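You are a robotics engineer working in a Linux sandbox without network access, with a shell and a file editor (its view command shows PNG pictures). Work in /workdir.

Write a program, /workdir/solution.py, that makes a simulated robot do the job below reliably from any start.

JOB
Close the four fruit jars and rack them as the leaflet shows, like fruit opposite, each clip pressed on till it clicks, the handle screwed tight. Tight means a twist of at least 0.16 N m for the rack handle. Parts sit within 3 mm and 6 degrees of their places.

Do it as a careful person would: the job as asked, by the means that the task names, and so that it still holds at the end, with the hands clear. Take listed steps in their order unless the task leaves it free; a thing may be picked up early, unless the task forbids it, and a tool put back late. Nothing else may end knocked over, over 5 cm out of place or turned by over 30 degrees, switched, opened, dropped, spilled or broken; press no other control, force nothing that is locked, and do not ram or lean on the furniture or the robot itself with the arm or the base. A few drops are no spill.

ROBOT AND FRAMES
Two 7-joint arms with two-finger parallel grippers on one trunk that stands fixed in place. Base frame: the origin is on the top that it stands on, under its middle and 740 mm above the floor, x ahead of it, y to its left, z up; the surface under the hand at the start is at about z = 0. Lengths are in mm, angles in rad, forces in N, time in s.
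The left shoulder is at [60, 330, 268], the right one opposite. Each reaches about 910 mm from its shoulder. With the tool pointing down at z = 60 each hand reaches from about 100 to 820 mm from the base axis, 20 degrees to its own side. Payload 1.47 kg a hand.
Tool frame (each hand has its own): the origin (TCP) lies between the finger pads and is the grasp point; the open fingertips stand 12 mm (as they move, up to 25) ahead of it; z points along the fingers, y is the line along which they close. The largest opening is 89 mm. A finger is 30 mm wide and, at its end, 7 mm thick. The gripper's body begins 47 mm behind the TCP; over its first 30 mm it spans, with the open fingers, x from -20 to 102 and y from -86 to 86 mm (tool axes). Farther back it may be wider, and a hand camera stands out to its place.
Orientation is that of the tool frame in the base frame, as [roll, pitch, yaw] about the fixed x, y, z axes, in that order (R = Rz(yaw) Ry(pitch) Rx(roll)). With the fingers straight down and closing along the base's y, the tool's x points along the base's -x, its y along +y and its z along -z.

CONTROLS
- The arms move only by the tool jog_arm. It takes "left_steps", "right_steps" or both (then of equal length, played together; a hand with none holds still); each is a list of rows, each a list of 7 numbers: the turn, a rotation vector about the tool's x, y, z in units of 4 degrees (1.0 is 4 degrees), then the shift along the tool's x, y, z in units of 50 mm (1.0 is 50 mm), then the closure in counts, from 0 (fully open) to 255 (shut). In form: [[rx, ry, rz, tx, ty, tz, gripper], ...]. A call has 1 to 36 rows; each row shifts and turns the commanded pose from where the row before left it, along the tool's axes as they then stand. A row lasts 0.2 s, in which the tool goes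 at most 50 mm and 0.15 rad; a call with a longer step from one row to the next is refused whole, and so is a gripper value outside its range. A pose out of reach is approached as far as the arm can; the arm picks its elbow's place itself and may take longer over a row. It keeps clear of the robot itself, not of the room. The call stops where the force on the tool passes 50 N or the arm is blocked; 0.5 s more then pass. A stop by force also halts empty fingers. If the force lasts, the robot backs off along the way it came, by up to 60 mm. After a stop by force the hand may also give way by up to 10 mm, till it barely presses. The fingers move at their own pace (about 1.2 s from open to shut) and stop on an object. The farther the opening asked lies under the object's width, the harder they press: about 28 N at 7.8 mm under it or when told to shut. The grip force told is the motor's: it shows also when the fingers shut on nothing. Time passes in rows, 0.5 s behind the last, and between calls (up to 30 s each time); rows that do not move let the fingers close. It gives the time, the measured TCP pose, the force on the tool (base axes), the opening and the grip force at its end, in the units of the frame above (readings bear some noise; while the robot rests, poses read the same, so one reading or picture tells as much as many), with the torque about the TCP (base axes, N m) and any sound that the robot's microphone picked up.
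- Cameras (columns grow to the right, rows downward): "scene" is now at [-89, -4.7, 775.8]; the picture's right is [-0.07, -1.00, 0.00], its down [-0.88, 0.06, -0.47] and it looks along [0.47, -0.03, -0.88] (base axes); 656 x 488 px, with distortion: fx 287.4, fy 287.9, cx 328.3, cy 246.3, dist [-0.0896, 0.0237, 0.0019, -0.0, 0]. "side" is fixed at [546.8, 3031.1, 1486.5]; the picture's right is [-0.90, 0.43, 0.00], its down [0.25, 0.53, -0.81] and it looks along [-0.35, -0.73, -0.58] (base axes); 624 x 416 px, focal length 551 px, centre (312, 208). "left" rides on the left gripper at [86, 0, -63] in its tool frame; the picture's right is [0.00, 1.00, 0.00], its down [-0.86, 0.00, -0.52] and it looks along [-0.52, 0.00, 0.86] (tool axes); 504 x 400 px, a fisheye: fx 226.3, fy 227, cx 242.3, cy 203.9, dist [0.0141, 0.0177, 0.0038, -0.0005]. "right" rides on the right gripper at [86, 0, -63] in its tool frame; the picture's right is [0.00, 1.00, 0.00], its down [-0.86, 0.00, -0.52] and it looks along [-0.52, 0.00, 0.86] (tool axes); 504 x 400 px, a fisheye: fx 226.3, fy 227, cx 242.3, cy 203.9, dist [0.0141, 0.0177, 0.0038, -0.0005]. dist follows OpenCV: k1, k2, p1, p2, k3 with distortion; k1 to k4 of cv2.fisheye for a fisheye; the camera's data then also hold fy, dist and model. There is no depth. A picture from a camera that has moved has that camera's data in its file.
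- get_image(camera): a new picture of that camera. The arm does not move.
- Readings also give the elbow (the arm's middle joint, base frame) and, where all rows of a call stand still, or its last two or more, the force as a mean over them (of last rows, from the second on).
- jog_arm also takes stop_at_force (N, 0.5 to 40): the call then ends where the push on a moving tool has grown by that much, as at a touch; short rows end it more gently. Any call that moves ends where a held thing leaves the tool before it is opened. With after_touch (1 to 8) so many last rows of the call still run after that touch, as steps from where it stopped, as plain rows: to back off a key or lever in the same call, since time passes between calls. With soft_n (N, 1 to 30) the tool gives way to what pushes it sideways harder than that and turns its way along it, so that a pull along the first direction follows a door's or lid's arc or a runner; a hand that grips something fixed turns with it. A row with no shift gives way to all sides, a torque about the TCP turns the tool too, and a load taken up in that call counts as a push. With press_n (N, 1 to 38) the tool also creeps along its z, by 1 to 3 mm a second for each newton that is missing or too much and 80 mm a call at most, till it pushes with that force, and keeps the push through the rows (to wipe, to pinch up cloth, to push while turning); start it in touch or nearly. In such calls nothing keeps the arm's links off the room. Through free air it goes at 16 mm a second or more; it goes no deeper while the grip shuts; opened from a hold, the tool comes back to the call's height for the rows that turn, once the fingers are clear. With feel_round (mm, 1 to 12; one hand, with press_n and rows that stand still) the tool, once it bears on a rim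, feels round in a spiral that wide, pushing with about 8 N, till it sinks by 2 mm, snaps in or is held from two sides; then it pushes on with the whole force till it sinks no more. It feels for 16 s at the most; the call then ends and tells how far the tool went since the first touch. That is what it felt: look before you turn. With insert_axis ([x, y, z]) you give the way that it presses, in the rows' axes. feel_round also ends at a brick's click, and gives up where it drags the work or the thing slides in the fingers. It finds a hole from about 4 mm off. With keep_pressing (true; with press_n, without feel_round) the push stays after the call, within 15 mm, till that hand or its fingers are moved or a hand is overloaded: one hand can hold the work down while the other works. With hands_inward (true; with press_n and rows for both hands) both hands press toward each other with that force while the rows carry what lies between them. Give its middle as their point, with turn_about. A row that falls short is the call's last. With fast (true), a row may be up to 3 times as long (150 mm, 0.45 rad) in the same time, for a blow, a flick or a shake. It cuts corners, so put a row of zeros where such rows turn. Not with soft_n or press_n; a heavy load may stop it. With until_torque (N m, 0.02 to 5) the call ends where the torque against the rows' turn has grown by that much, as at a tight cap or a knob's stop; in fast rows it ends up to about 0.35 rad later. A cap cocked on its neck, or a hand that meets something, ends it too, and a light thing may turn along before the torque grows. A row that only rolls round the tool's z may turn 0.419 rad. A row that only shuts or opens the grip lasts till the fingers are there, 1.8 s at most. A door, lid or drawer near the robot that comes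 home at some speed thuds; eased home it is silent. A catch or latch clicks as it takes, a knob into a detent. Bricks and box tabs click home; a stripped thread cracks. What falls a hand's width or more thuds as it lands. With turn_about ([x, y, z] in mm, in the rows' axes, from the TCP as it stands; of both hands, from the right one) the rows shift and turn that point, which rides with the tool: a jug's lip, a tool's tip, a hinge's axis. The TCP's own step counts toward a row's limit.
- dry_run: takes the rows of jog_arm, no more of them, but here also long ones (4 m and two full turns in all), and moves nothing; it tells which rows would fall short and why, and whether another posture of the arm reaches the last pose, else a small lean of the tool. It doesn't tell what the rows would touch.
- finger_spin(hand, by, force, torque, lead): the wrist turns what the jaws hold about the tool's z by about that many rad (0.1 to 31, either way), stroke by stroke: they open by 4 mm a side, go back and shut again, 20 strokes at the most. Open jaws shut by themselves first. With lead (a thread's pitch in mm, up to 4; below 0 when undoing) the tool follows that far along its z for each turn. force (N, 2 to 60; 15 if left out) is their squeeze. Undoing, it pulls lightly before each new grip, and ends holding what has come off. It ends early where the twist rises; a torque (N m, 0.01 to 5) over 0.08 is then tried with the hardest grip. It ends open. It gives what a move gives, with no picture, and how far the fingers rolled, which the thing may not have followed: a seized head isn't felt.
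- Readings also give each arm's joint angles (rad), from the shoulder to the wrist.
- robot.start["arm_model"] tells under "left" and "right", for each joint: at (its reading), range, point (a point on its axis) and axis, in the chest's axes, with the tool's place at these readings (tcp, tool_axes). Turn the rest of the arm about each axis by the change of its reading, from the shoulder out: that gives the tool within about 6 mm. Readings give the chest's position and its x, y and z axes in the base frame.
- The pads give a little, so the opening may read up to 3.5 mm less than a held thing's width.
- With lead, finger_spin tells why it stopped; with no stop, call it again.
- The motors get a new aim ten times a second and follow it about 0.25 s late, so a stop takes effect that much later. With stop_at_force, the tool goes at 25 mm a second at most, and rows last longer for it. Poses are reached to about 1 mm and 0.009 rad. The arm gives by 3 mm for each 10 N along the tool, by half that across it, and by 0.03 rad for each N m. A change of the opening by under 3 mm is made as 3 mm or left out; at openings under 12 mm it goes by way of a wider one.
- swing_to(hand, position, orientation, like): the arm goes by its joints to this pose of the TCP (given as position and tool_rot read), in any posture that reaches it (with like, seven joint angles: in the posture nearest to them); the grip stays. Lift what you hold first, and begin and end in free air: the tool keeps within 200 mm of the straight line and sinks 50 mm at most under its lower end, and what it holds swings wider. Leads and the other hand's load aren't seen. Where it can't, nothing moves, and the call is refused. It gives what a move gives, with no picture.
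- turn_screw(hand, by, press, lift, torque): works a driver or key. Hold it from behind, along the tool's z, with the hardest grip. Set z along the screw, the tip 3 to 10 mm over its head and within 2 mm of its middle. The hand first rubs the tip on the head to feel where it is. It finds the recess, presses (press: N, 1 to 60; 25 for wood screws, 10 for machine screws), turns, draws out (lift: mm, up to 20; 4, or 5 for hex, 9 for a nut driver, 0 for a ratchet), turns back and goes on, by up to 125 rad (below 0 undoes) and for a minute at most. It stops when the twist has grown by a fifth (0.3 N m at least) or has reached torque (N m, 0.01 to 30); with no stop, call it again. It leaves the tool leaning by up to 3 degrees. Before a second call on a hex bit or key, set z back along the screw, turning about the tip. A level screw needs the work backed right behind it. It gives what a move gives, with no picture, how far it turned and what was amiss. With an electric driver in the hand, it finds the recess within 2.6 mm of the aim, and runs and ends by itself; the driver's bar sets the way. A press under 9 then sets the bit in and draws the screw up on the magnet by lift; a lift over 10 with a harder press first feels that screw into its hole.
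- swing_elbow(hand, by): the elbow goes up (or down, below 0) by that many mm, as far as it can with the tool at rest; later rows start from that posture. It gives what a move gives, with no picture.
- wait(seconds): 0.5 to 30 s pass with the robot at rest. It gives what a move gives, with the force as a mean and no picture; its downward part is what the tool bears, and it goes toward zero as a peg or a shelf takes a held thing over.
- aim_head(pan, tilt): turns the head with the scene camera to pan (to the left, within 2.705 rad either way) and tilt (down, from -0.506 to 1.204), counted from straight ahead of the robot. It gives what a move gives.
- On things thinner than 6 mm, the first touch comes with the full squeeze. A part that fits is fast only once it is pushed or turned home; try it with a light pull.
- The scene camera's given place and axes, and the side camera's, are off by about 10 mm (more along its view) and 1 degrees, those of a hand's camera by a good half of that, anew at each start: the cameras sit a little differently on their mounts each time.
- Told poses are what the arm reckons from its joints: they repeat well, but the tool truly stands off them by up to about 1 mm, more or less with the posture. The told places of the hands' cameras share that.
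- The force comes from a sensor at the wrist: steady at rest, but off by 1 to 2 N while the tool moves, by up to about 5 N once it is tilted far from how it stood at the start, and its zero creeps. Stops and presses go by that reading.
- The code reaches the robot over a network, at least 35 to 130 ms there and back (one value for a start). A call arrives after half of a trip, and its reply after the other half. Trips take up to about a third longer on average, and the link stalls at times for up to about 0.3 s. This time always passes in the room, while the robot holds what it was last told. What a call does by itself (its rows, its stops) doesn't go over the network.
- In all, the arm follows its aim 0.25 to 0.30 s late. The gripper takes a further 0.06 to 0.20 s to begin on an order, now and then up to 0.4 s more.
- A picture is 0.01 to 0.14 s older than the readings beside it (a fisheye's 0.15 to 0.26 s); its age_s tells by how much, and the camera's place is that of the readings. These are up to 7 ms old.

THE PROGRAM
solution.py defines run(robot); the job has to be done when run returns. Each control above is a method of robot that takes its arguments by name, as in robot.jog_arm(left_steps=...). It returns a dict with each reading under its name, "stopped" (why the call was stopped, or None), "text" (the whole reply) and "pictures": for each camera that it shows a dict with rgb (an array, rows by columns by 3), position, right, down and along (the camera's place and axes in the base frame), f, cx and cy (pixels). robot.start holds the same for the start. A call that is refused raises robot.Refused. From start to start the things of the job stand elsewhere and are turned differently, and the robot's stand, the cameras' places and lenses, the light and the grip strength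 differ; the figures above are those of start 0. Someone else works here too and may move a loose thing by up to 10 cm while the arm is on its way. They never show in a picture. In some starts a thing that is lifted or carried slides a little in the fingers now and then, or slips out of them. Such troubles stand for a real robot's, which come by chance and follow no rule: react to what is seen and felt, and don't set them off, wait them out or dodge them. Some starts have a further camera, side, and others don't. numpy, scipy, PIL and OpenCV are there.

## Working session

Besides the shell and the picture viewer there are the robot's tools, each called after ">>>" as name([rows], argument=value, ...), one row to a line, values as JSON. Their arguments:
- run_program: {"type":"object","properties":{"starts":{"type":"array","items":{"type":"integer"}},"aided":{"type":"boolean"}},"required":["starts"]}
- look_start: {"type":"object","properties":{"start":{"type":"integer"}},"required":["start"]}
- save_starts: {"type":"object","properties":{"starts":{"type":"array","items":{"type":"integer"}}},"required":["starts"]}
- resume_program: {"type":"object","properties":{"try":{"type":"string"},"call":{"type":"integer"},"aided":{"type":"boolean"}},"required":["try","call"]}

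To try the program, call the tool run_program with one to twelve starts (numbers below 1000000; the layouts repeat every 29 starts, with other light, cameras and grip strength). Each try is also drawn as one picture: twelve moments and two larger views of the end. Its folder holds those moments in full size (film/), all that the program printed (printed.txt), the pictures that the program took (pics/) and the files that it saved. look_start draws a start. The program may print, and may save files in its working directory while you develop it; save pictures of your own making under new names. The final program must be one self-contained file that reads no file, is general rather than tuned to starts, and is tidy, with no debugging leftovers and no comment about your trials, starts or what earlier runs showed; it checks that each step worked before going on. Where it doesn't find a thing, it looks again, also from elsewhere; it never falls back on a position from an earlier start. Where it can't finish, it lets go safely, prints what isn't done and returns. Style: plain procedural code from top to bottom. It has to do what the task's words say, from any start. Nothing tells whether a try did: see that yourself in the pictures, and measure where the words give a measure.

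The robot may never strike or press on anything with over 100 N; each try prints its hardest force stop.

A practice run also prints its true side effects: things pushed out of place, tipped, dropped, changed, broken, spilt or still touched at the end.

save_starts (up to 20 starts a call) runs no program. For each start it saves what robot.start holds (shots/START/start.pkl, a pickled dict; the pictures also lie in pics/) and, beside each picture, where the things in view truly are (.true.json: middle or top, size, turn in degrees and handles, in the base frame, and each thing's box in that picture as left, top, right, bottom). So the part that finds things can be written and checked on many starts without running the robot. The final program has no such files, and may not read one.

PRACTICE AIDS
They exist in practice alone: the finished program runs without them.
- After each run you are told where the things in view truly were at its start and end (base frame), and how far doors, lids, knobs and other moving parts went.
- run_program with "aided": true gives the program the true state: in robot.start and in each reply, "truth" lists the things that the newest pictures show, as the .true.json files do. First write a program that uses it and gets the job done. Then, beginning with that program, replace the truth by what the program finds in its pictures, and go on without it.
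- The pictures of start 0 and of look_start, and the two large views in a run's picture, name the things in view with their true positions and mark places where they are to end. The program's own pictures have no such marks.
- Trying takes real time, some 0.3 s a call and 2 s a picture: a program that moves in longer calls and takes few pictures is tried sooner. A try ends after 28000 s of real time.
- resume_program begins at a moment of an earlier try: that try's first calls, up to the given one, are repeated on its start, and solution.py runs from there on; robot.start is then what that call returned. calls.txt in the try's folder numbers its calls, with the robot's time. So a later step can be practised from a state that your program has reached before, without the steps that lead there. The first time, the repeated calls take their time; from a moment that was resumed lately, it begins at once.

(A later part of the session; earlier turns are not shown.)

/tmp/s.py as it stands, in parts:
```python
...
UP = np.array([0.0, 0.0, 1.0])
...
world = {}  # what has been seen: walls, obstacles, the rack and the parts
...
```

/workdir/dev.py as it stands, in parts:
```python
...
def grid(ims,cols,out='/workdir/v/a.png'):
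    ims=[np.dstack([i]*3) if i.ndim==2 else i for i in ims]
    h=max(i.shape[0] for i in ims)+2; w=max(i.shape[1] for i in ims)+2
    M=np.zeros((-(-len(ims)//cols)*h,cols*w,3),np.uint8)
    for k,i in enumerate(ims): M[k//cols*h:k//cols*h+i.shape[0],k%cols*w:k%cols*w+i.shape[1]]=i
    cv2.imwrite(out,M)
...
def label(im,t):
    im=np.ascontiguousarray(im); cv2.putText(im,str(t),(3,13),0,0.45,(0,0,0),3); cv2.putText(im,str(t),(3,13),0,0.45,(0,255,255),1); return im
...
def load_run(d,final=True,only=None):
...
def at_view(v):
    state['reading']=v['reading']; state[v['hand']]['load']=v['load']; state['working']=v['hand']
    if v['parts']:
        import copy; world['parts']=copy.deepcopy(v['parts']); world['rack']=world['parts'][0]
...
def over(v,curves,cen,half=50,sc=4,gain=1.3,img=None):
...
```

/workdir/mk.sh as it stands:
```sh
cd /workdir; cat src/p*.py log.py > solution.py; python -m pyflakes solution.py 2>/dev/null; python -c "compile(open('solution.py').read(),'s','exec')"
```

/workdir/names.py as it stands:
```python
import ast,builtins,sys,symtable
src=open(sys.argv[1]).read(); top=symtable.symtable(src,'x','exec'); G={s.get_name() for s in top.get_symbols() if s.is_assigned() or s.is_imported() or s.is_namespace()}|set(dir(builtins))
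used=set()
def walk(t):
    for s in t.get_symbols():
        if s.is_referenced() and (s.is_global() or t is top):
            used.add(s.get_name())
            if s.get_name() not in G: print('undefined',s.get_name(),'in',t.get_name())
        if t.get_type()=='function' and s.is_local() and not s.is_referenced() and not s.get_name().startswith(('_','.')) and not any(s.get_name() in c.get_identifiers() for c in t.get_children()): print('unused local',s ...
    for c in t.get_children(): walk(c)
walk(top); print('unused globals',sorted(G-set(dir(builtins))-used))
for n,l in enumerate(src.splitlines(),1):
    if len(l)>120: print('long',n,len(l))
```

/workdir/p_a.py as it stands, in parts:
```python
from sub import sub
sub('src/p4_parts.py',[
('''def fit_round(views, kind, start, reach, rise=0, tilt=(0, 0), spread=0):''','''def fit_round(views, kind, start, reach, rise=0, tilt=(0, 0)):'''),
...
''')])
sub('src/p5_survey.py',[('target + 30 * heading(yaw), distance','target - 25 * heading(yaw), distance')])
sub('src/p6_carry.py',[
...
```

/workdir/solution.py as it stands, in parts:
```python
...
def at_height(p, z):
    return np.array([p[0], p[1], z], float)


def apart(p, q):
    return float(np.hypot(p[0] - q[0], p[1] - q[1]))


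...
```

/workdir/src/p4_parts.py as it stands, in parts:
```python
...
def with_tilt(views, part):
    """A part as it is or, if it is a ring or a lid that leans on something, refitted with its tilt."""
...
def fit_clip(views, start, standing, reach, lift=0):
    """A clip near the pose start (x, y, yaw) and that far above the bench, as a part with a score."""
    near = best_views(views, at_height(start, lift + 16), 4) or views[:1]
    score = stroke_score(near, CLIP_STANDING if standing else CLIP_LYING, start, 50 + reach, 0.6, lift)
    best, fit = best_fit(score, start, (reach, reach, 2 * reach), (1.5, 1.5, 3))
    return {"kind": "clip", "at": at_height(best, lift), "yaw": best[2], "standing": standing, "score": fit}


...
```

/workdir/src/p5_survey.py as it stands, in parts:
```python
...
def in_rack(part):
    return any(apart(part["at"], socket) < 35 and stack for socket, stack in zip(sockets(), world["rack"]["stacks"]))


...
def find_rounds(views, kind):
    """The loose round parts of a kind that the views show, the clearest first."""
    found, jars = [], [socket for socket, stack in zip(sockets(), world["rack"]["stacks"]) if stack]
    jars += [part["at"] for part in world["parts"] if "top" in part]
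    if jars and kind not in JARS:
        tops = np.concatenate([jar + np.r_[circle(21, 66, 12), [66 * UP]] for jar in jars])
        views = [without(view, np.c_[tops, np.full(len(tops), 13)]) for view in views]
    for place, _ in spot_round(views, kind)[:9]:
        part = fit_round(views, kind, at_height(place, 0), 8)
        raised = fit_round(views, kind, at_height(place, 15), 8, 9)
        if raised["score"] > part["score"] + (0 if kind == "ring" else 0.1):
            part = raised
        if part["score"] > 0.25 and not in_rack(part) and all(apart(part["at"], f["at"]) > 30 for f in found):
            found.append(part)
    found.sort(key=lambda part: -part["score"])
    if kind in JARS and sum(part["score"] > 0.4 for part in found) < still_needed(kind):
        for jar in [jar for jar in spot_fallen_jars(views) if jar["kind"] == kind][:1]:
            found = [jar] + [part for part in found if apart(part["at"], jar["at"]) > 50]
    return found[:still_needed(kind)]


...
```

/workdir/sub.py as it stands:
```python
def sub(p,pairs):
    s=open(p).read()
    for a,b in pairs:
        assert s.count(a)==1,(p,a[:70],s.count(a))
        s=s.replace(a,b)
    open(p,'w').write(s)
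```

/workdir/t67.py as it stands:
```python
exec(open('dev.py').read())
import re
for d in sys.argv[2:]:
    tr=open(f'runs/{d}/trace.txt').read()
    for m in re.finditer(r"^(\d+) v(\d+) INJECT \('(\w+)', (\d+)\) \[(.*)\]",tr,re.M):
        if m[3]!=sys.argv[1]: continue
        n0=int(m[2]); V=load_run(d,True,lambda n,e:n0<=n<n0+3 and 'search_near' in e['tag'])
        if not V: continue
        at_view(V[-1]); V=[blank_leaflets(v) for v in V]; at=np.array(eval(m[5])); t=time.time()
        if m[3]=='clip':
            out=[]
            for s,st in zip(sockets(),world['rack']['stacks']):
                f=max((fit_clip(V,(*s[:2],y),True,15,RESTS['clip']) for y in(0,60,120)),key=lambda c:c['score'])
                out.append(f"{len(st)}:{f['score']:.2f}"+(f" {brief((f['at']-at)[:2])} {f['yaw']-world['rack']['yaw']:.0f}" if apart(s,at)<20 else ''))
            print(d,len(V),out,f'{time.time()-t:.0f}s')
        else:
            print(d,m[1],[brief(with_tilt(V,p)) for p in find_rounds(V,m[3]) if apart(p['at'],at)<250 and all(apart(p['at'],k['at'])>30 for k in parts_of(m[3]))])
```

```bash
cd /workdir && python - <<'E'
from sub import sub
sub('src/p4_parts.py',[
('''    return {"kind": "clip", "at": at_height(best, lift), "yaw": best[2], "standing": standing, "score": fit}
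''','''    fit *= 1.9 if lift > 50 else 1  # against a lid, its edges are fainter
    return {"kind": "clip", "at": at_height(best, lift), "yaw": best[2], "standing": standing, "score": fit}
''')])
sub('src/p5_survey.py',[
('''        if part["score"] > 0.25 and not in_rack(part) and all(apart(part["at"], f["at"]) > 30 for f in found):
            found.append(part)
''','''        if part["score"] < 0.25 or in_rack(part) or any(apart(part["at"], known["at"]) < 30 for known in found):
            continue
        like_glass = kind == "lid" and any(apart(part["at"], jar) < 90 for jar in jars)
        if not like_glass or with_tilt(views, part)["score"] > 0.38:
            found.append(part)
''')])
E
sh mk.sh; python names.py solution.py | grep -v unused | head; timeout 550 python t67.py lid $(ls runs | grep ^039_ | head -6) 2>&1 | cut -c1-200 | tail -20
```

```text
undefined finish in run
long 260 121
long 899 122
long 905 122
long 927 123
long 2369 212
long 2373 170
long 2374 140
long 2380 162
long 2381 192
039_start37 577 []
039_start85 518 []
039_start85 671 []
039_start86 556 []
039_start87 629 []
039_start87 774 []
039_start89 611 []
```

```bash
cd /workdir && echo "{'clip':0.35,'handle':1,'ring':0.25,'jar':0.25}" > inject.txt && sh mk.sh
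```

```text
(no output)
```

>>> run_program(starts=[97,98,99,100,101,102,103,104,105,106,107,108], aided=true)

```text
start 97: the program ran to its end; ended at 1750 s after 1135 calls; force stops 0; side effects: none; picture: runs/040_start97/film.png
truly, at the start (base frame, mm): preserving rack middle [389.0, -290.0, 15.0], turned -90.0 degrees; cherry jar middle [215.0, -314.0, 35.0], turned 105.0 degrees; rubber ring middle [309.0, -480.0, 18.0], turned -90.0 degrees; glass lid middle [355.0, 93.0, 7.0], turned 93.0 degrees; yellow plum jar middle [403.0, -117.0, 35.0], turned -88.0 degrees; rubber ring middle [309.0, -570.0, 18.0], turned -90.0 degrees; glass lid middle [465.0, 98.0, 7.0], turned -139.0 degrees; cherry jar middle [314.0, -115.0, 35.0], turned 152.0 degrees; rubber ring middle [399.0, -480.0, 18.0], turned -90.0 degrees; glass lid middle [483.0, -105.0, 7.0], turned 95.0 degrees; yellow plum jar middle [393.0, -22.0, 35.0], turned -172.0 degrees; rubber ring middle [399.0, -570.0, 18.0], turned -90.0 degrees; glass lid middle [164.0, -200.0, 7.0], turned -1.0 degrees; spring clip middle [588.0, -583.0, 8.0], turned -29.0 degrees; spring clip middle [188.0, -418.0, 8.0], turned -49.0 degrees; spring clip middle [511.0, -287.0, 8.0], turned -90.0 degrees
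truly, at the end (base frame, mm): preserving rack middle [389.0, -292.0, 15.0], turned -91.0 degrees; cherry jar middle [344.0, -335.0, 43.0], turned 132.0 degrees; rubber ring middle [345.0, -247.0, 70.0], turned -42.0 degrees; glass lid middle [401.0, -190.0, 13.0], turned 114.0 degrees; yellow plum jar middle [432.0, -339.0, 43.0], turned 40.0 degrees; rubber ring middle [344.0, -335.0, 70.0], turned -22.0 degrees; glass lid middle [434.0, -249.0, 78.0], turned -172.0 degrees; cherry jar middle [434.0, -250.0, 43.0], turned 44.0 degrees; rubber ring middle [435.0, -249.0, 70.0], turned -60.0 degrees; glass lid middle [343.0, -335.0, 78.0], turned 63.0 degrees; yellow plum jar middle [345.0, -247.0, 43.0], turned -105.0 degrees; rubber ring middle [432.0, -339.0, 70.0], turned -56.0 degrees; glass lid middle [431.0, -338.0, 78.0], turned 7.0 degrees; spring clip middle [344.0, -335.0, 79.0], turned 88.0 degrees; spring clip middle [434.0, -250.0, 79.0], turned 88.0 degrees; spring clip middle [511.0, -287.0, 8.0], turned -89.0 degrees
Starting a step over: the cherry has slipped out of the fingers.
Starting a step over: the ring has slipped out of the fingers.
Starting a step over: the clip doesn't let the fingers down.
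Starting a step over: the clip doesn't let the fingers down.
Starting a step over: the clip has slipped out of the fingers.
Starting a step over: the clip has slipped out of the fingers.
Starting a step over: the clip has slipped out of the fingers.
Starting a step over: the clip has slipped out of the fingers.
Starting a step over: no hand can take the clip.
Starting a step over: the clip doesn't let the fingers down.
Starting a step over: no hand can take the clip.
Starting a step over: the clip doesn't let the fingers down.
Starting a step over: no hand can take the clip.
Starting a step over: the clip doesn't let the fingers down.
Starting a step over: the clip has moved.
Starting a step over: no hand can take the clip.
Starting a step over: the clip doesn't let the fingers down.
Not done: 1 of the clips not in place.
Not done: the handle not screwed tight.

start 98: the program ran to its end; ended at 699 s after 455 calls; force stops 0; side effects: none; picture: runs/040_start98/film.png
truly, at the start (base frame, mm): preserving rack middle [418.0, -109.0, 15.0], turned -92.0 degrees; cherry jar middle [235.0, -23.0, 35.0], turned 0.0 degrees; rubber ring middle [296.0, -296.0, 18.0], turned -88.0 degrees; glass lid middle [242.0, 313.0, 7.0], turned 71.0 degrees; yellow plum jar middle [357.0, 61.0, 35.0], turned -96.0 degrees; rubber ring middle [299.0, -386.0, 18.0], turned -88.0 degrees; glass lid middle [454.0, 303.0, 7.0], turned -176.0 degrees; cherry jar middle [143.0, 233.0, 35.0], turned -32.0 degrees; rubber ring middle [385.0, -293.0, 18.0], turned -88.0 degrees; glass lid middle [460.0, 83.0, 7.0], turned 88.0 degrees; yellow plum jar middle [349.0, 187.0, 35.0], turned 154.0 degrees; rubber ring middle [389.0, -383.0, 18.0], turned -88.0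 degrees; glass lid middle [433.0, 187.0, 7.0], turned -91.0 degrees; spring clip middle [499.0, -370.0, 8.0], turned -143.0 degrees; spring clip middle [205.0, -274.0, 8.0], turned -76.0 degrees; spring clip middle [478.0, -474.0, 8.0], turned -68.0 degrees
truly, at the end (base frame, mm): preserving rack middle [418.0, -109.0, 15.0], turned -92.0 degrees; cherry jar middle [372.0, -150.0, 43.0], turned -109.0 degrees; rubber ring middle [376.0, -62.0, 70.0], turned -59.0 degrees; glass lid middle [242.0, 313.0, 7.0], turned 71.0 degrees; yellow plum jar middle [460.0, -154.0, 43.0], turned 164.0 degrees; rubber ring middle [373.0, -150.0, 70.0], turned -38.0 degrees; glass lid middle [454.0, 303.0, 7.0], turned -176.0 degrees; cherry jar middle [464.0, -66.0, 43.0], turned 35.0 degrees; rubber ring middle [463.0, -66.0, 70.0], turned -59.0 degrees; glass lid middle [460.0, 83.0, 7.0], turned 88.0 degrees; yellow plum jar middle [376.0, -63.0, 43.0], turned 121.0 degrees; rubber ring middle [369.0, -100.0, 35.0], turned 9.0 degrees; glass lid middle [433.0, 187.0, 7.0], turned -91.0 degrees; spring clip middle [499.0, -370.0, 8.0], turned -143.0 degrees; spring clip middle [205.0, -274.0, 8.0], turned -76.0 degrees; spring clip middle [478.0, -474.0, 8.0], turned -68.0 degrees
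Starting a step over: the plum has slipped out of the fingers.
Starting a step over: the ring has slipped out of the fingers.
Starting a step over: no hand can take the ring.
Starting a step over: no hand can take the ring.
Starting a step over: no hand can take the ring.
Starting a step over: no hand can take the ring.
Starting a step over: no hand can take the ring.
Starting a step over: no hand can take the ring.
Starting a step over: no hand can take the ring.
Starting a step over: no hand can take the ring.
Starting a step over: no hand can take the ring.
Not done: 1 of the rings not in place.
Not done: 4 of the lids not in place.
Not done: 4 of the clips not in place.
Not done: the handle not screwed tight.

start 99: the program ran to its end; ended at 2394 s after 1759 calls; force stops 0; side effects: none; picture: runs/040_start99/film.png
truly, at the start (base frame, mm): preserving rack middle [382.0, -304.0, 15.0], turned -89.0 degrees; cherry jar middle [170.0, -300.0, 35.0], turned -8.0 degrees; rubber ring middle [309.0, -480.0, 18.0], turned -90.0 degrees; glass lid middle [335.0, -91.0, 7.0], turned 165.0 degrees; yellow plum jar middle [149.0, -16.0, 35.0], turned -42.0 degrees; rubber ring middle [309.0, -570.0, 18.0], turned -90.0 degrees; glass lid middle [450.0, 92.0, 7.0], turned -117.0 degrees; cherry jar middle [279.0, 172.0, 35.0], turned 133.0 degrees; rubber ring middle [399.0, -480.0, 18.0], turned -90.0 degrees; glass lid middle [495.0, -85.0, 7.0], turned 90.0 degrees; yellow plum jar middle [299.0, 15.0, 35.0], turned 64.0 degrees; rubber ring middle [399.0, -570.0, 18.0], turned -90.0 degrees; glass lid middle [210.0, -127.0, 7.0], turned -141.0 degrees; spring clip middle [505.0, -573.0, 8.0], turned 148.0 degrees; spring clip middle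 [502.0, -458.0, 8.0], turned -126.0 degrees; spring clip middle [106.0, -449.0, 8.0], turned 0.0 degrees
truly, at the end (base frame, mm): preserving rack middle [377.0, -304.0, 15.0], turned -89.0 degrees; cherry jar middle [333.0, -350.0, 43.0], turned 24.0 degrees; rubber ring middle [420.0, -258.0, 70.0], turned -57.0 degrees; glass lid middle [333.0, -350.0, 78.0], turned 113.0 degrees; yellow plum jar middle [422.0, -348.0, 43.0], turned 150.0 degrees; rubber ring middle [332.0, -350.0, 70.0], turned -134.0 degrees; glass lid middle [420.0, -258.0, 78.0], turned -147.0 degrees; cherry jar middle [420.0, -258.0, 43.0], turned -145.0 degrees; rubber ring middle [331.0, -260.0, 70.0], turned -60.0 degrees; glass lid middle [331.0, -260.0, 78.0], turned 79.0 degrees; yellow plum jar middle [331.0, -261.0, 43.0], turned -25.0 degrees; rubber ring middle [421.0, -347.0, 70.0], turned -64.0 degrees; glass lid middle [421.0, -348.0, 78.0], turned 172.0 degrees; spring clip middle [333.0, -350.0, 79.0], turned 91.0 degrees; spring clip middle [420.0, -258.0, 79.0], turned 91.0 degrees; spring clip middle [331.0, -261.0, 79.0], turned 91.0 degrees
Starting a step over: the cherry has slipped out of the fingers.
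Starting a step over: the cherry isn't where it was.
Starting a step over: the arm would fall short.
Starting a step over: the cherry won't go down into its place.
Starting a step over: the ring has slipped out of the fingers.
Starting a step over: the clip has slipped out of the fingers.
Starting a step over: the clip isn't where it was.
Starting a step over: the clip isn't where it was.
Starting a step over: the clip isn't where it was.
Starting a step over: the clip doesn't click.
Starting a step over: the clip has slipped out of the fingers.
Starting a step over: the handle has slipped out of the fingers.
Starting a step over: the handle finds nothing to rest on.
Starting a step over: the handle finds nothing to rest on.
Starting a step over: the handle finds nothing to rest on.
Starting a step over: the handle finds nothing to rest on.
Starting a step over: the handle finds nothing to rest on.
Starting a step over: the handle has slipped out of the fingers.
Starting a step over: the handle isn't where it was.
Starting a step over: the handle isn't where it was.
Not done: the handle not screwed tight.

start 100: the program ran to its end; ended at 1793 s after 1207 calls; force stops 0; side effects: none; picture: runs/040_start100/film.png
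truly, at the start (base frame, mm): preserving rack middle [355.0, -59.0, 15.0], turned -87.0 degrees; cherry jar middle [156.0, 63.0, 35.0], turned -114.0 degrees; rubber ring middle [259.0, -230.0, 18.0], turned -90.0 degrees; glass lid middle [268.0, 252.0, 7.0], turned -33.0 degrees; yellow plum jar middle [171.0, -69.0, 35.0], turned -115.0 degrees; rubber ring middle [259.0, -320.0, 18.0], turned -90.0 degrees; glass lid middle [152.0, 220.0, 7.0], turned -81.0 degrees; cherry jar middle [259.0, 144.0, 35.0], turned 70.0 degrees; rubber ring middle [349.0, -230.0, 18.0], turned -90.0 degrees; glass lid middle [373.0, 132.0, 7.0], turned -102.0 degrees; yellow plum jar middle [355.0, 227.0, 35.0], turned -88.0 degrees; rubber ring middle [349.0, -320.0, 18.0], turned -90.0 degrees; glass lid middle [439.0, 224.0, 7.0], turned -104.0 degrees; spring clip middle [445.0, -195.0, 21.0], turned 0.0 degrees; spring clip middle [331.0, -435.0, 8.0], turned -143.0 degrees; spring clip middle [471.0, -288.0, 8.0], turned -1.0 degrees
truly, at the end (base frame, mm): preserving rack middle [355.0, -59.0, 15.0], turned -87.0 degrees; cherry jar middle [313.0, -107.0, 43.0], turned -61.0 degrees; rubber ring middle [396.0, -14.0, 70.0], turned -49.0 degrees; glass lid middle [398.0, -13.0, 78.0], turned -63.0 degrees; yellow plum jar middle [402.0, -101.0, 43.0], turned -163.0 degrees; rubber ring middle [313.0, -107.0, 70.0], turned -77.0 degrees; glass lid middle [312.0, -107.0, 78.0], turned -128.0 degrees; cherry jar middle [397.0, -13.0, 43.0], turned 37.0 degrees; rubber ring middle [310.0, -18.0, 70.0], turned -55.0 degrees; glass lid middle [403.0, -100.0, 78.0], turned -110.0 degrees; yellow plum jar middle [309.0, -18.0, 43.0], turned -115.0 degrees; rubber ring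 middle [403.0, -101.0, 70.0], turned -79.0 degrees; glass lid middle [310.0, -17.0, 78.0], turned -149.0 degrees; spring clip middle [397.0, -13.0, 79.0], turned 92.0 degrees; spring clip middle [402.0, -101.0, 79.0], turned -88.0 degrees; spring clip middle [309.0, -18.0, 79.0], turned 93.0 degrees
Starting a step over: the cherry has slipped out of the fingers.
Starting a step over: the ring has slipped out of the fingers.
Starting a step over: the ring has slipped out of the fingers.
Starting a step over: the clip has slipped out of the fingers.
Starting a step over: the clip doesn't let the fingers down.
Starting a step over: the clip has moved.
Starting a step over: no hand can take the clip.
Starting a step over: the handle has slipped out of the fingers.
Starting a step over: the handle finds nothing to rest on.
Starting a step over: the handle finds nothing to rest on.
Starting a step over: the handle finds nothing to rest on.
Starting a step over: the handle finds nothing to rest on.
Starting a step over: the handle finds nothing to rest on.
Starting a step over: the handle finds nothing to rest on.
Starting a step over: the handle finds nothing to rest on.
Starting a step over: the handle finds nothing to rest on.
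Starting a step over: the handle finds nothing to rest on.
Starting a step over: the handle finds nothing to rest on.
Starting a step over: the handle finds nothing to rest on.
Starting a step over: the handle finds nothing to rest on.
Starting a step over: the handle finds nothing to rest on.
Starting a step over: the handle finds nothing to rest on.
Starting a step over: the handle finds nothing to rest on.
Starting a step over: the handle finds nothing to rest on.
Starting a step over: the handle finds nothing to rest on.
Not done: the handle not screwed tight.

start 101: the program ran to its end; ended at 700 s after 459 calls; force stops 0; side effects: none; picture: runs/040_start101/film.png
truly, at the start (base frame, mm): preserving rack middle [426.0, -86.0, 15.0], turned -88.0 degrees; cherry jar middle [245.0, 99.0, 35.0], turned -115.0 degrees; rubber ring middle [309.0, -280.0, 18.0], turned -90.0 degrees; glass lid middle [325.0, 252.0, 7.0], turned -168.0 degrees; yellow plum jar middle [254.0, -32.0, 35.0], turned 52.0 degrees; rubber ring middle [309.0, -370.0, 18.0], turned -90.0 degrees; glass lid middle [422.0, 294.0, 7.0], turned 5.0 degrees; cherry jar middle [142.0, 185.0, 35.0], turned 172.0 degrees; rubber ring middle [399.0, -280.0, 18.0], turned -90.0 degrees; glass lid middle [494.0, 90.0, 7.0], turned -91.0 degrees; yellow plum jar middle [385.0, 130.0, 35.0], turned -26.0 degrees; rubber ring middle [399.0, -370.0, 18.0], turned -90.0 degrees; glass lid middle [495.0, 203.0, 7.0], turned -104.0 degrees; spring clip middle [609.0, -417.0, 8.0], turned -115.0 degrees; spring clip middle [498.0, -356.0, 8.0], turned -22.0 degrees; spring clip middle [192.0, -324.0, 8.0], turned -85.0 degrees
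truly, at the end (base frame, mm): preserving rack middle [426.0, -87.0, 15.0], turned -87.0 degrees; cherry jar middle [385.0, -133.0, 43.0], turned 176.0 degrees; rubber ring middle [468.0, -40.0, 70.0], turned -55.0 degrees; glass lid middle [325.0, 252.0, 7.0], turned -168.0 degrees; yellow plum jar middle [472.0, -129.0, 43.0], turned -15.0 degrees; rubber ring middle [386.0, -133.0, 70.0], turned -53.0 degrees; glass lid middle [422.0, 294.0, 7.0], turned 5.0 degrees; cherry jar middle [468.0, -40.0, 43.0], turned 85.0 degrees; rubber ring middle [379.0, -44.0, 70.0], turned -56.0 degrees; glass lid middle [494.0, 90.0, 7.0], turned -91.0 degrees; yellow plum jar middle [379.0, -44.0, 43.0], turned 47.0 degrees; rubber ring middle [369.0, -99.0, 36.0], turned 46.0 degrees; glass lid middle [495.0, 203.0, 7.0], turned -104.0 degrees; spring clip middle [609.0, -417.0, 8.0], turned -115.0 degrees; spring clip middle [498.0, -356.0, 8.0], turned -22.0 degrees; spring clip middle [192.0, -324.0, 8.0], turned -85.0 degrees
Starting a step over: the cherry has slipped out of the fingers.
Starting a step over: the ring has slipped out of the fingers.
Starting a step over: no hand can take the ring.
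Starting a step over: no hand can take the ring.
Starting a step over: no hand can take the ring.
Starting a step over: no hand can take the ring.
Starting a step over: no hand can take the ring.
Starting a step over: no hand can take the ring.
Starting a step over: no hand can take the ring.
Starting a step over: no hand can take the ring.
Starting a step over: no hand can take the ring.
Not done: 1 of the rings not in place.
Not done: 4 of the lids not in place.
Not done: 4 of the clips not in place.
Not done: the handle not screwed tight.

start 102: the program ran to its end; ended at 2621 s after 1779 calls; force stops 0; side effects: none; picture: runs/040_start102/film.png
truly, at the start (base frame, mm): preserving rack middle [341.0, -201.0, 15.0], turned -86.0 degrees; cherry jar middle [298.0, -44.0, 35.0], turned -76.0 degrees; rubber ring middle [216.0, -385.0, 18.0], turned -83.0 degrees; glass lid middle [306.0, 165.0, 7.0], turned 61.0 degrees; yellow plum jar middle [402.0, 165.0, 35.0], turned 144.0 degrees; rubber ring middle [227.0, -474.0, 18.0], turned -83.0 degrees; glass lid middle [207.0, 219.0, 7.0], turned 96.0 degrees; cherry jar middle [186.0, 58.0, 35.0], turned -64.0 degrees; rubber ring middle [305.0, -374.0, 18.0], turned -83.0 degrees; glass lid middle [425.0, -20.0, 7.0], turned -55.0 degrees; yellow plum jar middle [135.0, -229.0, 35.0], turned 147.0 degrees; rubber ring middle [316.0, -463.0, 18.0], turned -83.0 degrees; glass lid middle [289.0, 56.0, 7.0], turned -160.0 degrees; spring clip middle [541.0, -449.0, 8.0], turned -93.0 degrees; spring clip middle [391.0, -602.0, 8.0], turned -14.0 degrees; spring clip middle [496.0, -556.0, 8.0], turned -53.0 degrees
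truly, at the end (base frame, mm): preserving rack middle [335.0, -202.0, 15.0], turned -87.0 degrees; cherry jar middle [293.0, -249.0, 43.0], turned -42.0 degrees; rubber ring middle [287.0, -161.0, 70.0], turned -65.0 degrees; glass lid middle [287.0, -160.0, 78.0], turned 31.0 degrees; yellow plum jar middle [288.0, -161.0, 43.0], turned 97.0 degrees; rubber ring middle [381.0, -245.0, 70.0], turned -27.0 degrees; glass lid middle [374.0, -156.0, 78.0], turned 48.0 degrees; cherry jar middle [375.0, -156.0, 43.0], turned -90.0 degrees; rubber ring middle [375.0, -157.0, 70.0], turned -51.0 degrees; glass lid middle [381.0, -244.0, 78.0], turned -103.0 degrees; yellow plum jar middle [381.0, -245.0, 43.0], turned 120.0 degrees; rubber ring middle [293.0, -249.0, 70.0], turned -53.0 degrees; glass lid middle [293.0, -249.0, 78.0], turned 154.0 degrees; spring clip middle [288.0, -161.0, 79.0], turned 93.0 degrees; spring clip middle [381.0, -245.0, 79.0], turned 93.0 degrees; spring clip middle [293.0, -249.0, 79.0], turned 93.0 degrees
Starting a step over: the cherry isn't where it was.
Starting a step over: the ring has slipped out of the fingers.
Starting a step over: the ring has slipped out of the fingers.
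Starting a step over: the clip has slipped out of the fingers.
Starting a step over: no handle is to be seen.
Starting a step over: no handle is to be seen.
Starting a step over: no handle is to be seen.
Starting a step over: the handle has slipped out of the fingers.
Starting a step over: the handle finds nothing to rest on.
Starting a step over: the handle finds nothing to rest on.
Starting a step over: the handle finds nothing to rest on.
Starting a step over: the handle finds nothing to rest on.
Starting a step over: the handle finds nothing to rest on.
Starting a step over: the handle finds nothing to rest on.
Starting a step over: the handle finds nothing to rest on.
Starting a step over: the handle finds nothing to rest on.
Starting a step over: the handle finds nothing to rest on.
Starting a step over: the handle finds nothing to rest on.
Starting a step over: the handle finds nothing to rest on.
Starting a step over: the handle finds nothing to rest on.
Starting a step over: the handle finds nothing to rest on.
Starting a step over: the handle finds nothing to rest on.
Not done: the handle not screwed tight.

start 103: the program ran to its end; ended at 1595 s after 1060 calls; force stops 0; side effects: none; picture: runs/040_start103/film.png
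truly, at the start (base frame, mm): preserving rack middle [234.0, -94.0, 15.0], turned 9.0 degrees; cherry jar middle [326.0, 172.0, 35.0], turned -75.0 degrees; rubber ring middle [309.0, -280.0, 18.0], turned -90.0 degrees; glass lid middle [156.0, 265.0, 7.0], turned -77.0 degrees; yellow plum jar middle [306.0, 79.0, 35.0], turned -121.0 degrees; rubber ring middle [309.0, -370.0, 18.0], turned -90.0 degrees; glass lid middle [471.0, 151.0, 7.0], turned 117.0 degrees; cherry jar middle [461.0, 297.0, 35.0], turned 157.0 degrees; rubber ring middle [399.0, -280.0, 18.0], turned -90.0 degrees; glass lid middle [439.0, -155.0, 7.0], turned 163.0 degrees; yellow plum jar middle [363.0, 296.0, 35.0], turned 148.0 degrees; rubber ring middle [399.0, -370.0, 18.0], turned -90.0 degrees; glass lid middle [130.0, 140.0, 7.0], turned 151.0 degrees; spring clip middle [492.0, -281.0, 8.0], turned -121.0 degrees; spring clip middle [612.0, -385.0, 8.0], turned -40.0 degrees; spring clip middle [496.0, -407.0, 8.0], turned -132.0 degrees
truly, at the end (base frame, mm): preserving rack middle [234.0, -93.0, 15.0], turned 9.0 degrees; cherry jar middle [198.0, -144.0, 43.0], turned -56.0 degrees; rubber ring middle [182.0, -56.0, 70.0], turned -29.0 degrees; glass lid middle [271.0, -44.0, 78.0], turned -20.0 degrees; yellow plum jar middle [285.0, -129.0, 43.0], turned -82.0 degrees; rubber ring middle [285.0, -129.0, 70.0], turned -52.0 degrees; glass lid middle [182.0, -57.0, 78.0], turned 118.0 degrees; cherry jar middle [272.0, -44.0, 43.0], turned 37.0 degrees; rubber ring middle [272.0, -43.0, 70.0], turned -50.0 degrees; glass lid middle [285.0, -129.0, 78.0], turned 142.0 degrees; yellow plum jar middle [182.0, -57.0, 43.0], turned -132.0 degrees; rubber ring middle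 [198.0, -144.0, 70.0], turned -31.0 degrees; glass lid middle [198.0, -144.0, 78.0], turned 129.0 degrees; spring clip middle [182.0, -57.0, 79.0], turned 101.0 degrees; spring clip middle [198.0, -144.0, 79.0], turned 99.0 degrees; spring clip middle [285.0, -129.0, 79.0], turned 100.0 degrees
Starting a step over: the ring doesn't sit right.
Starting a step over: the clip has slipped out of the fingers.
Starting a step over: the clip has slipped out of the fingers.
Starting a step over: the handle has slipped out of the fingers.
Starting a step over: the handle isn't where it was.
Starting a step over: the handle isn't where it was.

start 104: the program ran to its end; ended at 1599 s after 1071 calls; force stops 0; side effects: none; picture: runs/040_start104/film.png
truly, at the start (base frame, mm): preserving rack middle [331.0, -48.0, 15.0], turned -87.0 degrees; cherry jar middle [302.0, 215.0, 35.0], turned 15.0 degrees; rubber ring middle [210.0, -270.0, 18.0], turned -80.0 degrees; glass lid middle [175.0, 342.0, 7.0], turned -16.0 degrees; yellow plum jar middle [516.0, 218.0, 35.0], turned -13.0 degrees; rubber ring middle [225.0, -358.0, 18.0], turned -80.0 degrees; glass lid middle [291.0, 113.0, 7.0], turned -157.0 degrees; cherry jar middle [144.0, -36.0, 35.0], turned -85.0 degrees; rubber ring middle [299.0, -255.0, 18.0], turned -80.0 degrees; glass lid middle [156.0, 86.0, 7.0], turned -44.0 degrees; yellow plum jar middle [201.0, 232.0, 35.0], turned -172.0 degrees; rubber ring middle [314.0, -343.0, 18.0], turned -80.0 degrees; glass lid middle [421.0, 222.0, 7.0], turned -165.0 degrees; spring clip middle [443.0, -177.0, 21.0], turned -4.0 degrees; spring clip middle [416.0, -248.0, 21.0], turned -21.0 degrees; spring clip middle [439.0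, -399.0, 8.0], turned -6.0 degrees
truly, at the end (base frame, mm): preserving rack middle [331.0, -48.0, 15.0], turned -87.0 degrees; cherry jar middle [371.0, -2.0, 43.0], turned 7.0 degrees; rubber ring middle [283.0, -7.0, 70.0], turned -64.0 degrees; glass lid middle [371.0, -3.0, 78.0], turned -64.0 degrees; yellow plum jar middle [376.0, -88.0, 43.0], turned 20.0 degrees; rubber ring middle [376.0, -88.0, 70.0], turned -50.0 degrees; glass lid middle [289.0, -93.0, 78.0], turned -144.0 degrees; cherry jar middle [290.0, -93.0, 43.0], turned 168.0 degrees; rubber ring middle [372.0, -2.0, 70.0], turned -28.0 degrees; glass lid middle [376.0, -88.0, 78.0], turned -71.0 degrees; yellow plum jar middle [283.0, -6.0, 43.0], turned -179.0 degrees; rubber ring middle [289.0, -93.0, 70.0], turned -68.0 degrees; glass lid middle [282.0, -6.0, 78.0], turned 128.0 degrees; spring clip middle [371.0, -2.0, 79.0], turned 93.0 degrees; spring clip middle [283.0, -6.0, 79.0], turned -85.0 degrees; spring clip middle [376.0, -88.0, 79.0], turned 93.0 degrees
Starting a step over: the cherry has slipped out of the fingers.
Starting a step over: the clip has slipped out of the fingers.
Starting a step over: the clip has slipped out of the fingers.
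Starting a step over: the handle isn't where it was.
Starting a step over: the handle has slipped out of the fingers.
Starting a step over: the handle isn't where it was.

start 105: the program ran to its end; ended at 2602 s after 1853 calls; force stops 0; side effects: none; picture: runs/040_start105/film.png
truly, at the start (base frame, mm): preserving rack middle [389.0, -90.0, 15.0], turned -90.0 degrees; cherry jar middle [341.0, 116.0, 35.0], turned -69.0 degrees; rubber ring middle [289.0, -250.0, 18.0], turned -93.0 degrees; glass lid middle [165.0, 277.0, 7.0], turned -9.0 degrees; yellow plum jar middle [180.0, 67.0, 35.0], turned 65.0 degrees; rubber ring middle [284.0, -340.0, 18.0], turned -93.0 degrees; glass lid middle [367.0, 211.0, 7.0], turned -75.0 degrees; cherry jar middle [267.0, 221.0, 35.0], turned 17.0 degrees; rubber ring middle [379.0, -255.0, 18.0], turned -93.0 degrees; glass lid middle [432.0, 119.0, 7.0], turned 157.0 degrees; yellow plum jar middle [221.0, -87.0, 35.0], turned 114.0 degrees; rubber ring middle [374.0, -345.0, 18.0], turned -93.0 degrees; glass lid middle [471.0, 241.0, 7.0], turned 116.0 degrees; spring clip middle [497.0, -216.0, 8.0], turned 180.0 degrees; spring clip middle [469.0, -485.0, 8.0], turned 42.0 degrees; spring clip middle [480.0, -398.0, 8.0], turned -175.0 degrees
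truly, at the end (base frame, mm): preserving rack middle [389.0, -90.0, 15.0], turned -90.0 degrees; cherry jar middle [346.0, -134.0, 43.0], turned -17.0 degrees; rubber ring middle [434.0, -46.0, 70.0], turned -85.0 degrees; glass lid middle [433.0, -46.0, 78.0], turned 20.0 degrees; yellow plum jar middle [344.0, -45.0, 43.0], turned -46.0 degrees; rubber ring middle [346.0, -134.0, 70.0], turned -59.0 degrees; glass lid middle [345.0, -134.0, 78.0], turned -104.0 degrees; cherry jar middle [434.0, -46.0, 43.0], turned 17.0 degrees; rubber ring middle [344.0, -45.0, 70.0], turned -65.0 degrees; glass lid middle [434.0, -133.0, 78.0], turned -1.0 degrees; yellow plum jar middle [434.0, -133.0, 43.0], turned -84.0 degrees; rubber ring middle [434.0, -133.0, 70.0], turned 150.0 degrees; glass lid middle [343.0, -45.0, 78.0], turned 104.0 degrees; spring clip middle [434.0, -46.0, 79.0], turned 90.0 degrees; spring clip middle [346.0, -134.0, 79.0], turned -89.0 degrees; spring clip middle [344.0, -45.0, 79.0], turned 90.0 degrees
Starting a step over: the cherry has slipped out of the fingers.
Starting a step over: the ring has slipped out of the fingers.
Starting a step over: the clip has slipped out of the fingers.
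Starting a step over: no clip is to be seen.
Starting a step over: no clip is to be seen.
Starting a step over: no clip is to be seen.
Starting a step over: no clip is to be seen.
Starting a step over: no clip is to be seen.
Starting a step over: no clip is to be seen.
Starting a step over: no clip is to be seen.
Starting a step over: no clip is to be seen.
Starting a step over: no clip is to be seen.
Starting a step over: no clip is to be seen.
Not done: 1 of the clips not in place.
Not done: the handle not screwed tight.

start 106: the program ran to its end; ended at 3429 s after 2464 calls; force stops 1, the hardest at 50 N; side effects: none; picture: runs/040_start106/film.png
truly, at the start (base frame, mm): preserving rack middle [347.0, -234.0, 15.0], turned -86.0 degrees; cherry jar middle [444.0, -7.0, 35.0], turned -105.0 degrees; rubber ring middle [259.0, -430.0, 18.0], turned -90.0 degrees; glass lid middle [440.0, 176.0, 7.0], turned 180.0 degrees; yellow plum jar middle [169.0, -118.0, 35.0], turned -172.0 degrees; rubber ring middle [259.0, -520.0, 18.0], turned -90.0 degrees; glass lid middle [311.0, 153.0, 7.0], turned 94.0 degrees; cherry jar middle [143.0, 37.0, 35.0], turned 102.0 degrees; rubber ring middle [349.0, -430.0, 18.0], turned -90.0 degrees; glass lid middle [255.0, -78.0, 7.0], turned 83.0 degrees; yellow plum jar middle [320.0, 7.0, 35.0], turned -68.0 degrees; rubber ring middle [349.0, -520.0, 18.0], turned -90.0 degrees; glass lid middle [213.0, 129.0, 7.0], turned -176.0 degrees; spring clip middle [512.0, -534.0, 8.0], turned 1.0 degrees; spring clip middle [52.0, -441.0, 8.0], turned 58.0 degrees; spring clip middle [614.0, -532.0, 8.0], turned 129.0 degrees
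truly, at the end (base frame, mm): preserving rack middle [347.0, -234.0, 15.0], turned -86.0 degrees; cherry jar middle [389.0, -186.0, 43.0], turned -132.0 degrees; rubber ring middle [300.0, -193.0, 70.0], turned 16.0 degrees; glass lid middle [389.0, -185.0, 78.0], turned -178.0 degrees; yellow plum jar middle [393.0, -276.0, 43.0], turned -74.0 degrees; rubber ring middle [389.0, -186.0, 70.0], turned -10.0 degrees; glass lid middle [299.0, -193.0, 78.0], turned 44.0 degrees; cherry jar middle [305.0, -281.0, 43.0], turned 66.0 degrees; rubber ring middle [304.0, -282.0, 70.0], turned 61.0 degrees; glass lid middle [392.0, -276.0, 78.0], turned 77.0 degrees; yellow plum jar middle [299.0, -193.0, 43.0], turned 37.0 degrees; rubber ring middle [393.0, -277.0, 70.0], turned 19.0 degrees; glass lid middle [304.0, -281.0, 78.0], turned 119.0 degrees; spring clip middle [393.0, -276.0, 79.0], turned 94.0 degrees; spring clip middle [299.0, -193.0, 79.0], turned 94.0 degrees; spring clip middle [305.0, -281.0, 79.0], turned 94.0 degrees
Starting a step over: the cherry has slipped out of the fingers.
Starting a step over: the plum has slipped out of the fingers.
Starting a step over: the plum isn't where it was.
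Starting a step over: the plum has slipped out of the fingers.
Starting a step over: the ring has slipped out of the fingers.
Starting a step over: the ring has slipped out of the fingers.
Starting a step over: the ring has slipped out of the fingers.
Starting a step over: the ring has slipped out of the fingers.
Starting a step over: the ring isn't where it was.
Starting a step over: the ring isn't where it was.
Starting a step over: no ring is to be seen.
Starting a step over: the plum won't go down into its place.
Starting a step over: the plum has slipped out of the fingers.
Starting a step over: the ring isn't where it was.
Starting a step over: the lid has slipped out of the fingers.
Starting a step over: the clip isn't between the fingers.
Starting a step over: the clip has slipped out of the fingers.
Starting a step over: the handle has slipped out of the fingers.
Starting a step over: the handle isn't between the fingers.
Starting a step over: the handle isn't between the fingers.
Starting a step over: the handle finds nothing to rest on.
Starting a step over: the handle isn't where it was.
Starting a step over: the handle isn't where it was.
Starting a step over: the handle isn't where it was.
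Starting a step over: the handle isn't where it was.
Starting a step over: the handle isn't where it was.
Not done: the handle not screwed tight.

start 107: the program ran to its end; ended at 1911 s after 1302 calls; force stops 0; side effects: none; picture: runs/040_start107/film.png
truly, at the start (base frame, mm): preserving rack middle [387.0, -211.0, 15.0], turned -88.0 degrees; cherry jar middle [202.0, -142.0, 35.0], turned 120.0 degrees; rubber ring middle [309.0, -380.0, 18.0], turned -90.0 degrees; glass lid middle [317.0, 112.0, 7.0], turned -42.0 degrees; yellow plum jar middle [359.0, -22.0, 35.0], turned 45.0 degrees; rubber ring middle [309.0, -470.0, 18.0], turned -90.0 degrees; glass lid middle [476.0, 219.0, 7.0], turned 70.0 degrees; cherry jar middle [193.0, -229.0, 35.0], turned 8.0 degrees; rubber ring middle [399.0, -380.0, 18.0], turned -90.0 degrees; glass lid middle [454.0, -37.0, 7.0], turned -163.0 degrees; yellow plum jar middle [225.0, 27.0, 35.0], turned -103.0 degrees; rubber ring middle [399.0, -470.0, 18.0], turned -90.0 degrees; glass lid middle [497.0, 55.0, 7.0], turned -87.0 degrees; spring clip middle [589.0, -526.0, 8.0], turned -36.0 degrees; spring clip middle [210.0, -550.0, 8.0], turned -56.0 degrees; spring clip middle [489.0, -386.0, 8.0], turned -132.0 degrees
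truly, at the end (base frame, mm): preserving rack middle [387.0, -211.0, 15.0], turned -88.0 degrees; cherry jar middle [430.0, -166.0, 43.0], turned 86.0 degrees; rubber ring middle [342.0, -167.0, 70.0], turned -37.0 degrees; glass lid middle [341.0, -167.0, 78.0], turned -30.0 degrees; yellow plum jar middle [342.0, -167.0, 43.0], turned 57.0 degrees; rubber ring middle [432.0, -253.0, 70.0], turned -54.0 degrees; glass lid middle [429.0, -166.0, 78.0], turned 41.0 degrees; cherry jar middle [343.0, -256.0, 43.0], turned 76.0 degrees; rubber ring middle [429.0, -166.0, 70.0], turned 101.0 degrees; glass lid middle [431.0, -253.0, 78.0], turned -154.0 degrees; yellow plum jar middle [432.0, -253.0, 43.0], turned -55.0 degrees; rubber ring middle [343.0, -255.0, 70.0], turned -54.0 degrees; glass lid middle [342.0, -255.0, 78.0], turned -115.0 degrees; spring clip middle [342.0, -167.0, 79.0], turned 92.0 degrees; spring clip middle [343.0, -256.0, 79.0], turned 92.0 degrees; spring clip middle [430.0, -166.0, 79.0], turned 92.0 degrees
Starting a step over: the cherry has slipped out of the fingers.
Starting a step over: the plum has slipped out of the fingers.
Starting a step over: the cherry doesn't let the fingers down.
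Starting a step over: the plum isn't where it was.
Starting a step over: the plum has slipped out of the fingers.
Starting a step over: the ring has slipped out of the fingers.
Starting a step over: the handle has slipped out of the fingers.
Starting a step over: the handle finds nothing to rest on.
Starting a step over: the handle finds nothing to rest on.
Starting a step over: the handle finds nothing to rest on.
Starting a step over: the handle finds nothing to rest on.
Starting a step over: the handle finds nothing to rest on.
Starting a step over: the handle finds nothing to rest on.
Starting a step over: the handle finds nothing to rest on.
Starting a step over: the handle finds nothing to rest on.
Starting a step over: the handle finds nothing to rest on.
Starting a step over: the handle finds nothing to rest on.
Starting a step over: the handle finds nothing to rest on.
Starting a step over: the handle finds nothing to rest on.
Starting a step over: the handle finds nothing to rest on.
Starting a step over: the handle finds nothing to rest on.
Starting a step over: the handle finds nothing to rest on.
Starting a step over: the handle finds nothing to rest on.
Starting a step over: the handle finds nothing to rest on.
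Not done: the handle not screwed tight.

start 108: the program ran to its end; ended at 1734 s after 1134 calls; force stops 0; side effects: none; picture: runs/040_start108/film.png
truly, at the start (base frame, mm): preserving rack middle [313.0, -314.0, 15.0], turned 177.0 degrees; cherry jar middle [136.0, -195.0, 35.0], turned 73.0 degrees; rubber ring middle [257.0, -487.0, 18.0], turned -95.0 degrees; glass lid middle [249.0, 133.0, 7.0], turned -59.0 degrees; yellow plum jar middle [353.0, -141.0, 35.0], turned -99.0 degrees; rubber ring middle [249.0, -576.0, 18.0], turned -95.0 degrees; glass lid middle [392.0, 74.0, 7.0], turned -100.0 degrees; cherry jar middle [216.0, 20.0, 35.0], turned 171.0 degrees; rubber ring middle [347.0, -495.0, 18.0], turned -95.0 degrees; glass lid middle [472.0, -163.0, 7.0], turned 51.0 degrees; yellow plum jar middle [380.0, -49.0, 35.0], turned -179.0 degrees; rubber ring middle [339.0, -584.0, 18.0], turned -95.0 degrees; glass lid middle [465.0, -46.0, 7.0], turned -75.0 degrees; spring clip middle [474.0, -358.0, 8.0], turned -63.0 degrees; spring clip middle [494.0, -678.0, 8.0], turned -129.0 degrees; spring clip middle [160.0, -553.0, 8.0], turned -63.0 degrees
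truly, at the end (base frame, mm): preserving rack middle [314.0, -314.0, 15.0], turned 177.0 degrees; cherry jar middle [267.0, -355.0, 43.0], turned 27.0 degrees; rubber ring middle [357.0, -272.0, 70.0], turned -133.0 degrees; glass lid middle [357.0, -272.0, 78.0], turned -110.0 degrees; yellow plum jar middle [357.0, -360.0, 43.0], turned -176.0 degrees; rubber ring middle [266.0, -356.0, 70.0], turned -46.0 degrees; glass lid middle [270.0, -269.0, 78.0], turned -90.0 degrees; cherry jar middle [358.0, -273.0, 43.0], turned 59.0 degrees; rubber ring middle [270.0, -269.0, 70.0], turned -44.0 degrees; glass lid middle [357.0, -361.0, 78.0], turned -4.0 degrees; yellow plum jar middle [271.0, -269.0, 43.0], turned 169.0 degrees; rubber ring middle [357.0, -360.0, 70.0], turned -87.0 degrees; glass lid middle [267.0, -356.0, 78.0], turned 72.0 degrees; spring clip middle [358.0, -273.0, 79.0], turned -92.0 degrees; spring clip middle [357.0, -360.0, 79.0], turned 42.0 degrees; spring clip middle [267.0, -355.0, 79.0], turned 87.0 degrees
Starting a step over: the cherry has slipped out of the fingers.
Starting a step over: the ring has slipped out of the fingers.
Starting a step over: the lid isn't between the fingers.
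Starting a step over: the clip has slipped out of the fingers.
Starting a step over: the handle isn't where it was.
Starting a step over: the handle has slipped out of the fingers.
Starting a step over: the handle isn't between the fingers.
Starting a step over: the handle isn't where it was.
```

```bash
cd /workdir
for s in 98 101; do echo "#### $s"; awk '/INJECT \(.ring/{f=1} f' runs/040_start$s/trace.txt | cut -c1-230 | head -14; done
```

```text
#### 98
482 v56 INJECT ('ring', 6) [372.3, -150.8, 77.0]
486 RETRY the ring has slipped out of the fingers
502 v59 search_near ([371.5 -149.0 161.9] [{ring [299.3 -387.3 17.7] tilt: [0.0 0.0] s0.63}]) [0.9s]
527 v60 lies_on_jar (lid np.False_ [-1.4 -2.3 0.0]) [0.0s]
527 v60 lies_on_jar (ring True [-0.1 -0.6 0.0]) [0.0s]
527 v60 inspect (0 [cherry ring]) [0.7s]
== ck9 526.8 advance [2, 2, 1, 1]
552 v61 lies_on_jar (lid np.False_ [0.9 -1.2 0.0]) [0.0s]
552 v61 lies_on_jar (ring True [0.0 0.8 0.0]) [0.0s]
552 v61 inspect (1 [plum ring]) [0.6s]
== ck10 552.3 advance [2, 2, 1, 1]
579 v62 lies_on_jar (lid np.False_ [5.4 7.9 0.0]) [0.0s]
579 v62 lies_on_jar (ring False [5.7 5.4 0.0]) [0.0s]
579 v62 inspect (2 [cherry]) [0.6s]
#### 101
464 v53 INJECT ('ring', 6) [384.1, -132.0, 77.0]
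468 RETRY the ring has slipped out of the fingers
483 v56 search_near ([383.8 -131.6 161.6] [{ring [305.8 -369.4 13.7] tilt: [0.0 0.0] s0.71}]) [0.9s]
510 v57 lies_on_jar (lid np.False_ [0.1 -1.6 0.0]) [0.0s]
510 v57 lies_on_jar (ring True [0.7 0.8 0.0]) [0.0s]
510 v57 inspect (0 [cherry ring]) [0.7s]
== ck9 509.6 advance [2, 2, 1, 1]
   ~ 512.9 right [0.73, -0.06, 0.0, 2.29, 0.0, 0.91, -0.84] [0.63, -0.06, 0.1, 2.29, 0.01, 0.92, -0.85]
540 v58 lies_on_jar (lid np.False_ [0.8 -0.3 0.0]) [0.0s]
540 v58 lies_on_jar (ring True [-0.5 1.0 0.0]) [0.0s]
540 v58 inspect (1 [plum ring]) [0.6s]
== ck10 540.1 advance [2, 2, 1, 1]
571 v59 lies_on_jar (lid np.False_ [1.3 -2.0 0.0]) [0.0s]
571 v59 lies_on_jar (ring False [3.4 7.2 0.0]) [0.0s]
```

```bash
cd /workdir && for s in 98; do echo "#### $s"; awk '/INJECT \(.ring/{f=1} f' runs/040_start$s/trace.txt | cut -c1-200 | sed -n 15,50p; done; python - <<'E'
exec(open('dev.py').read())
ims=[]
for d,n0 in (('040_start98',56),('040_start101',53)):
    V=load_run(d,True,lambda n,e:n0<=n<n0+3)
    for v in V:
        at_view(v); ims.append(label(over(v,[],world['rack']['at']+20*UP,half=110,sc=1.6,gain=1.1),f"{d} {v['n']}"))
grid(ims,3)
E
```

```text
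#### 98
== ck11 578.8 advance [2, 2, 1, 1]
604 v63 lies_on_jar (lid np.False_ [-5.2 7.9 0.0]) [0.0s]
604 v63 lies_on_jar (ring False [5.0 7.7 0.0]) [0.0s]
604 v63 inspect (3 [plum]) [0.6s]
== ck12 603.7 advance [2, 2, 1, 1]
604 v63 plan_pick (ring True (right {size: 10.4 opening: 22 cost: 2.43} tilt 0)) [0.4s]
610 v64 see_again ({ring [299.3 -387.3 17.7] tilt: [0.0 0.0] s0.63} -> {ring [299.1 -386.7 15.1] tilt: [0.0 0.0] s0.66}) [0.1s]
621 v64 pick ({ring size: 10.4 opening: 22 [0.0 -23.2 24.5]} 10.4) [0.2s]
625 v65 see_rack (True {rack [418.6 -107.9 0.0] yaw: -2.54}) [0.3s]
631 v65 touch_down ([373.1 -149.1 77.0] high 0.58) [0.0s]
635 v66 lies_on_jar (ring True [-0.4 -1.4 0.0]) [0.0s]
== ck13 634.7 advance [2, 2, 2, 1]
681 v74 see_rack (True {rack [418.0 -107.9 0.0] yaw: -2.44}) [0.8s]
681 v74 take_stock [{rack [418.0 -107.9 0.0] yaw: -2.44} {board [342.9 -336.0 0.0] yaw: 2.1} {clip [495.0 -363.7 0.0] yaw: 36.91 False s0.52} {clip [197.6 -276.0 0.0] yaw: 100.99 False s0.51} {clip [4
681 v74 plan_pick (ring True None) [0.0s]
681 v74 plan_pick (ring False None) [0.1s]
681 v74 plan_pick (ring False None) [0.1s]
681 v74 plan_pick (ring False None) [0.1s]
681 v74 plan_pick (ring False None) [0.1s]
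681 make_room TROUBLE no hand can take the ring
681 RETRY no hand can take the ring
681 v74 plan_pick (ring True None) [0.0s]
681 v74 plan_pick (ring False None) [0.1s]
681 v74 plan_pick (ring False None) [0.1s]
681 v74 plan_pick (ring False None) [0.1s]
681 v74 plan_pick (ring False None) [0.1s]
681 make_room TROUBLE no hand can take the ring
681 RETRY no hand can take the ring
681 v74 plan_pick (ring True None) [0.0s]
681 v74 plan_pick (ring False None) [0.1s]
681 v74 plan_pick (ring False None) [0.1s]
681 v74 plan_pick (ring False None) [0.1s]
681 v74 plan_pick (ring False None) [0.1s]
681 make_room TROUBLE no hand can take the ring
681 RETRY no hand can take the ring
681 v74 plan_pick (ring True None) [0.0s]
```

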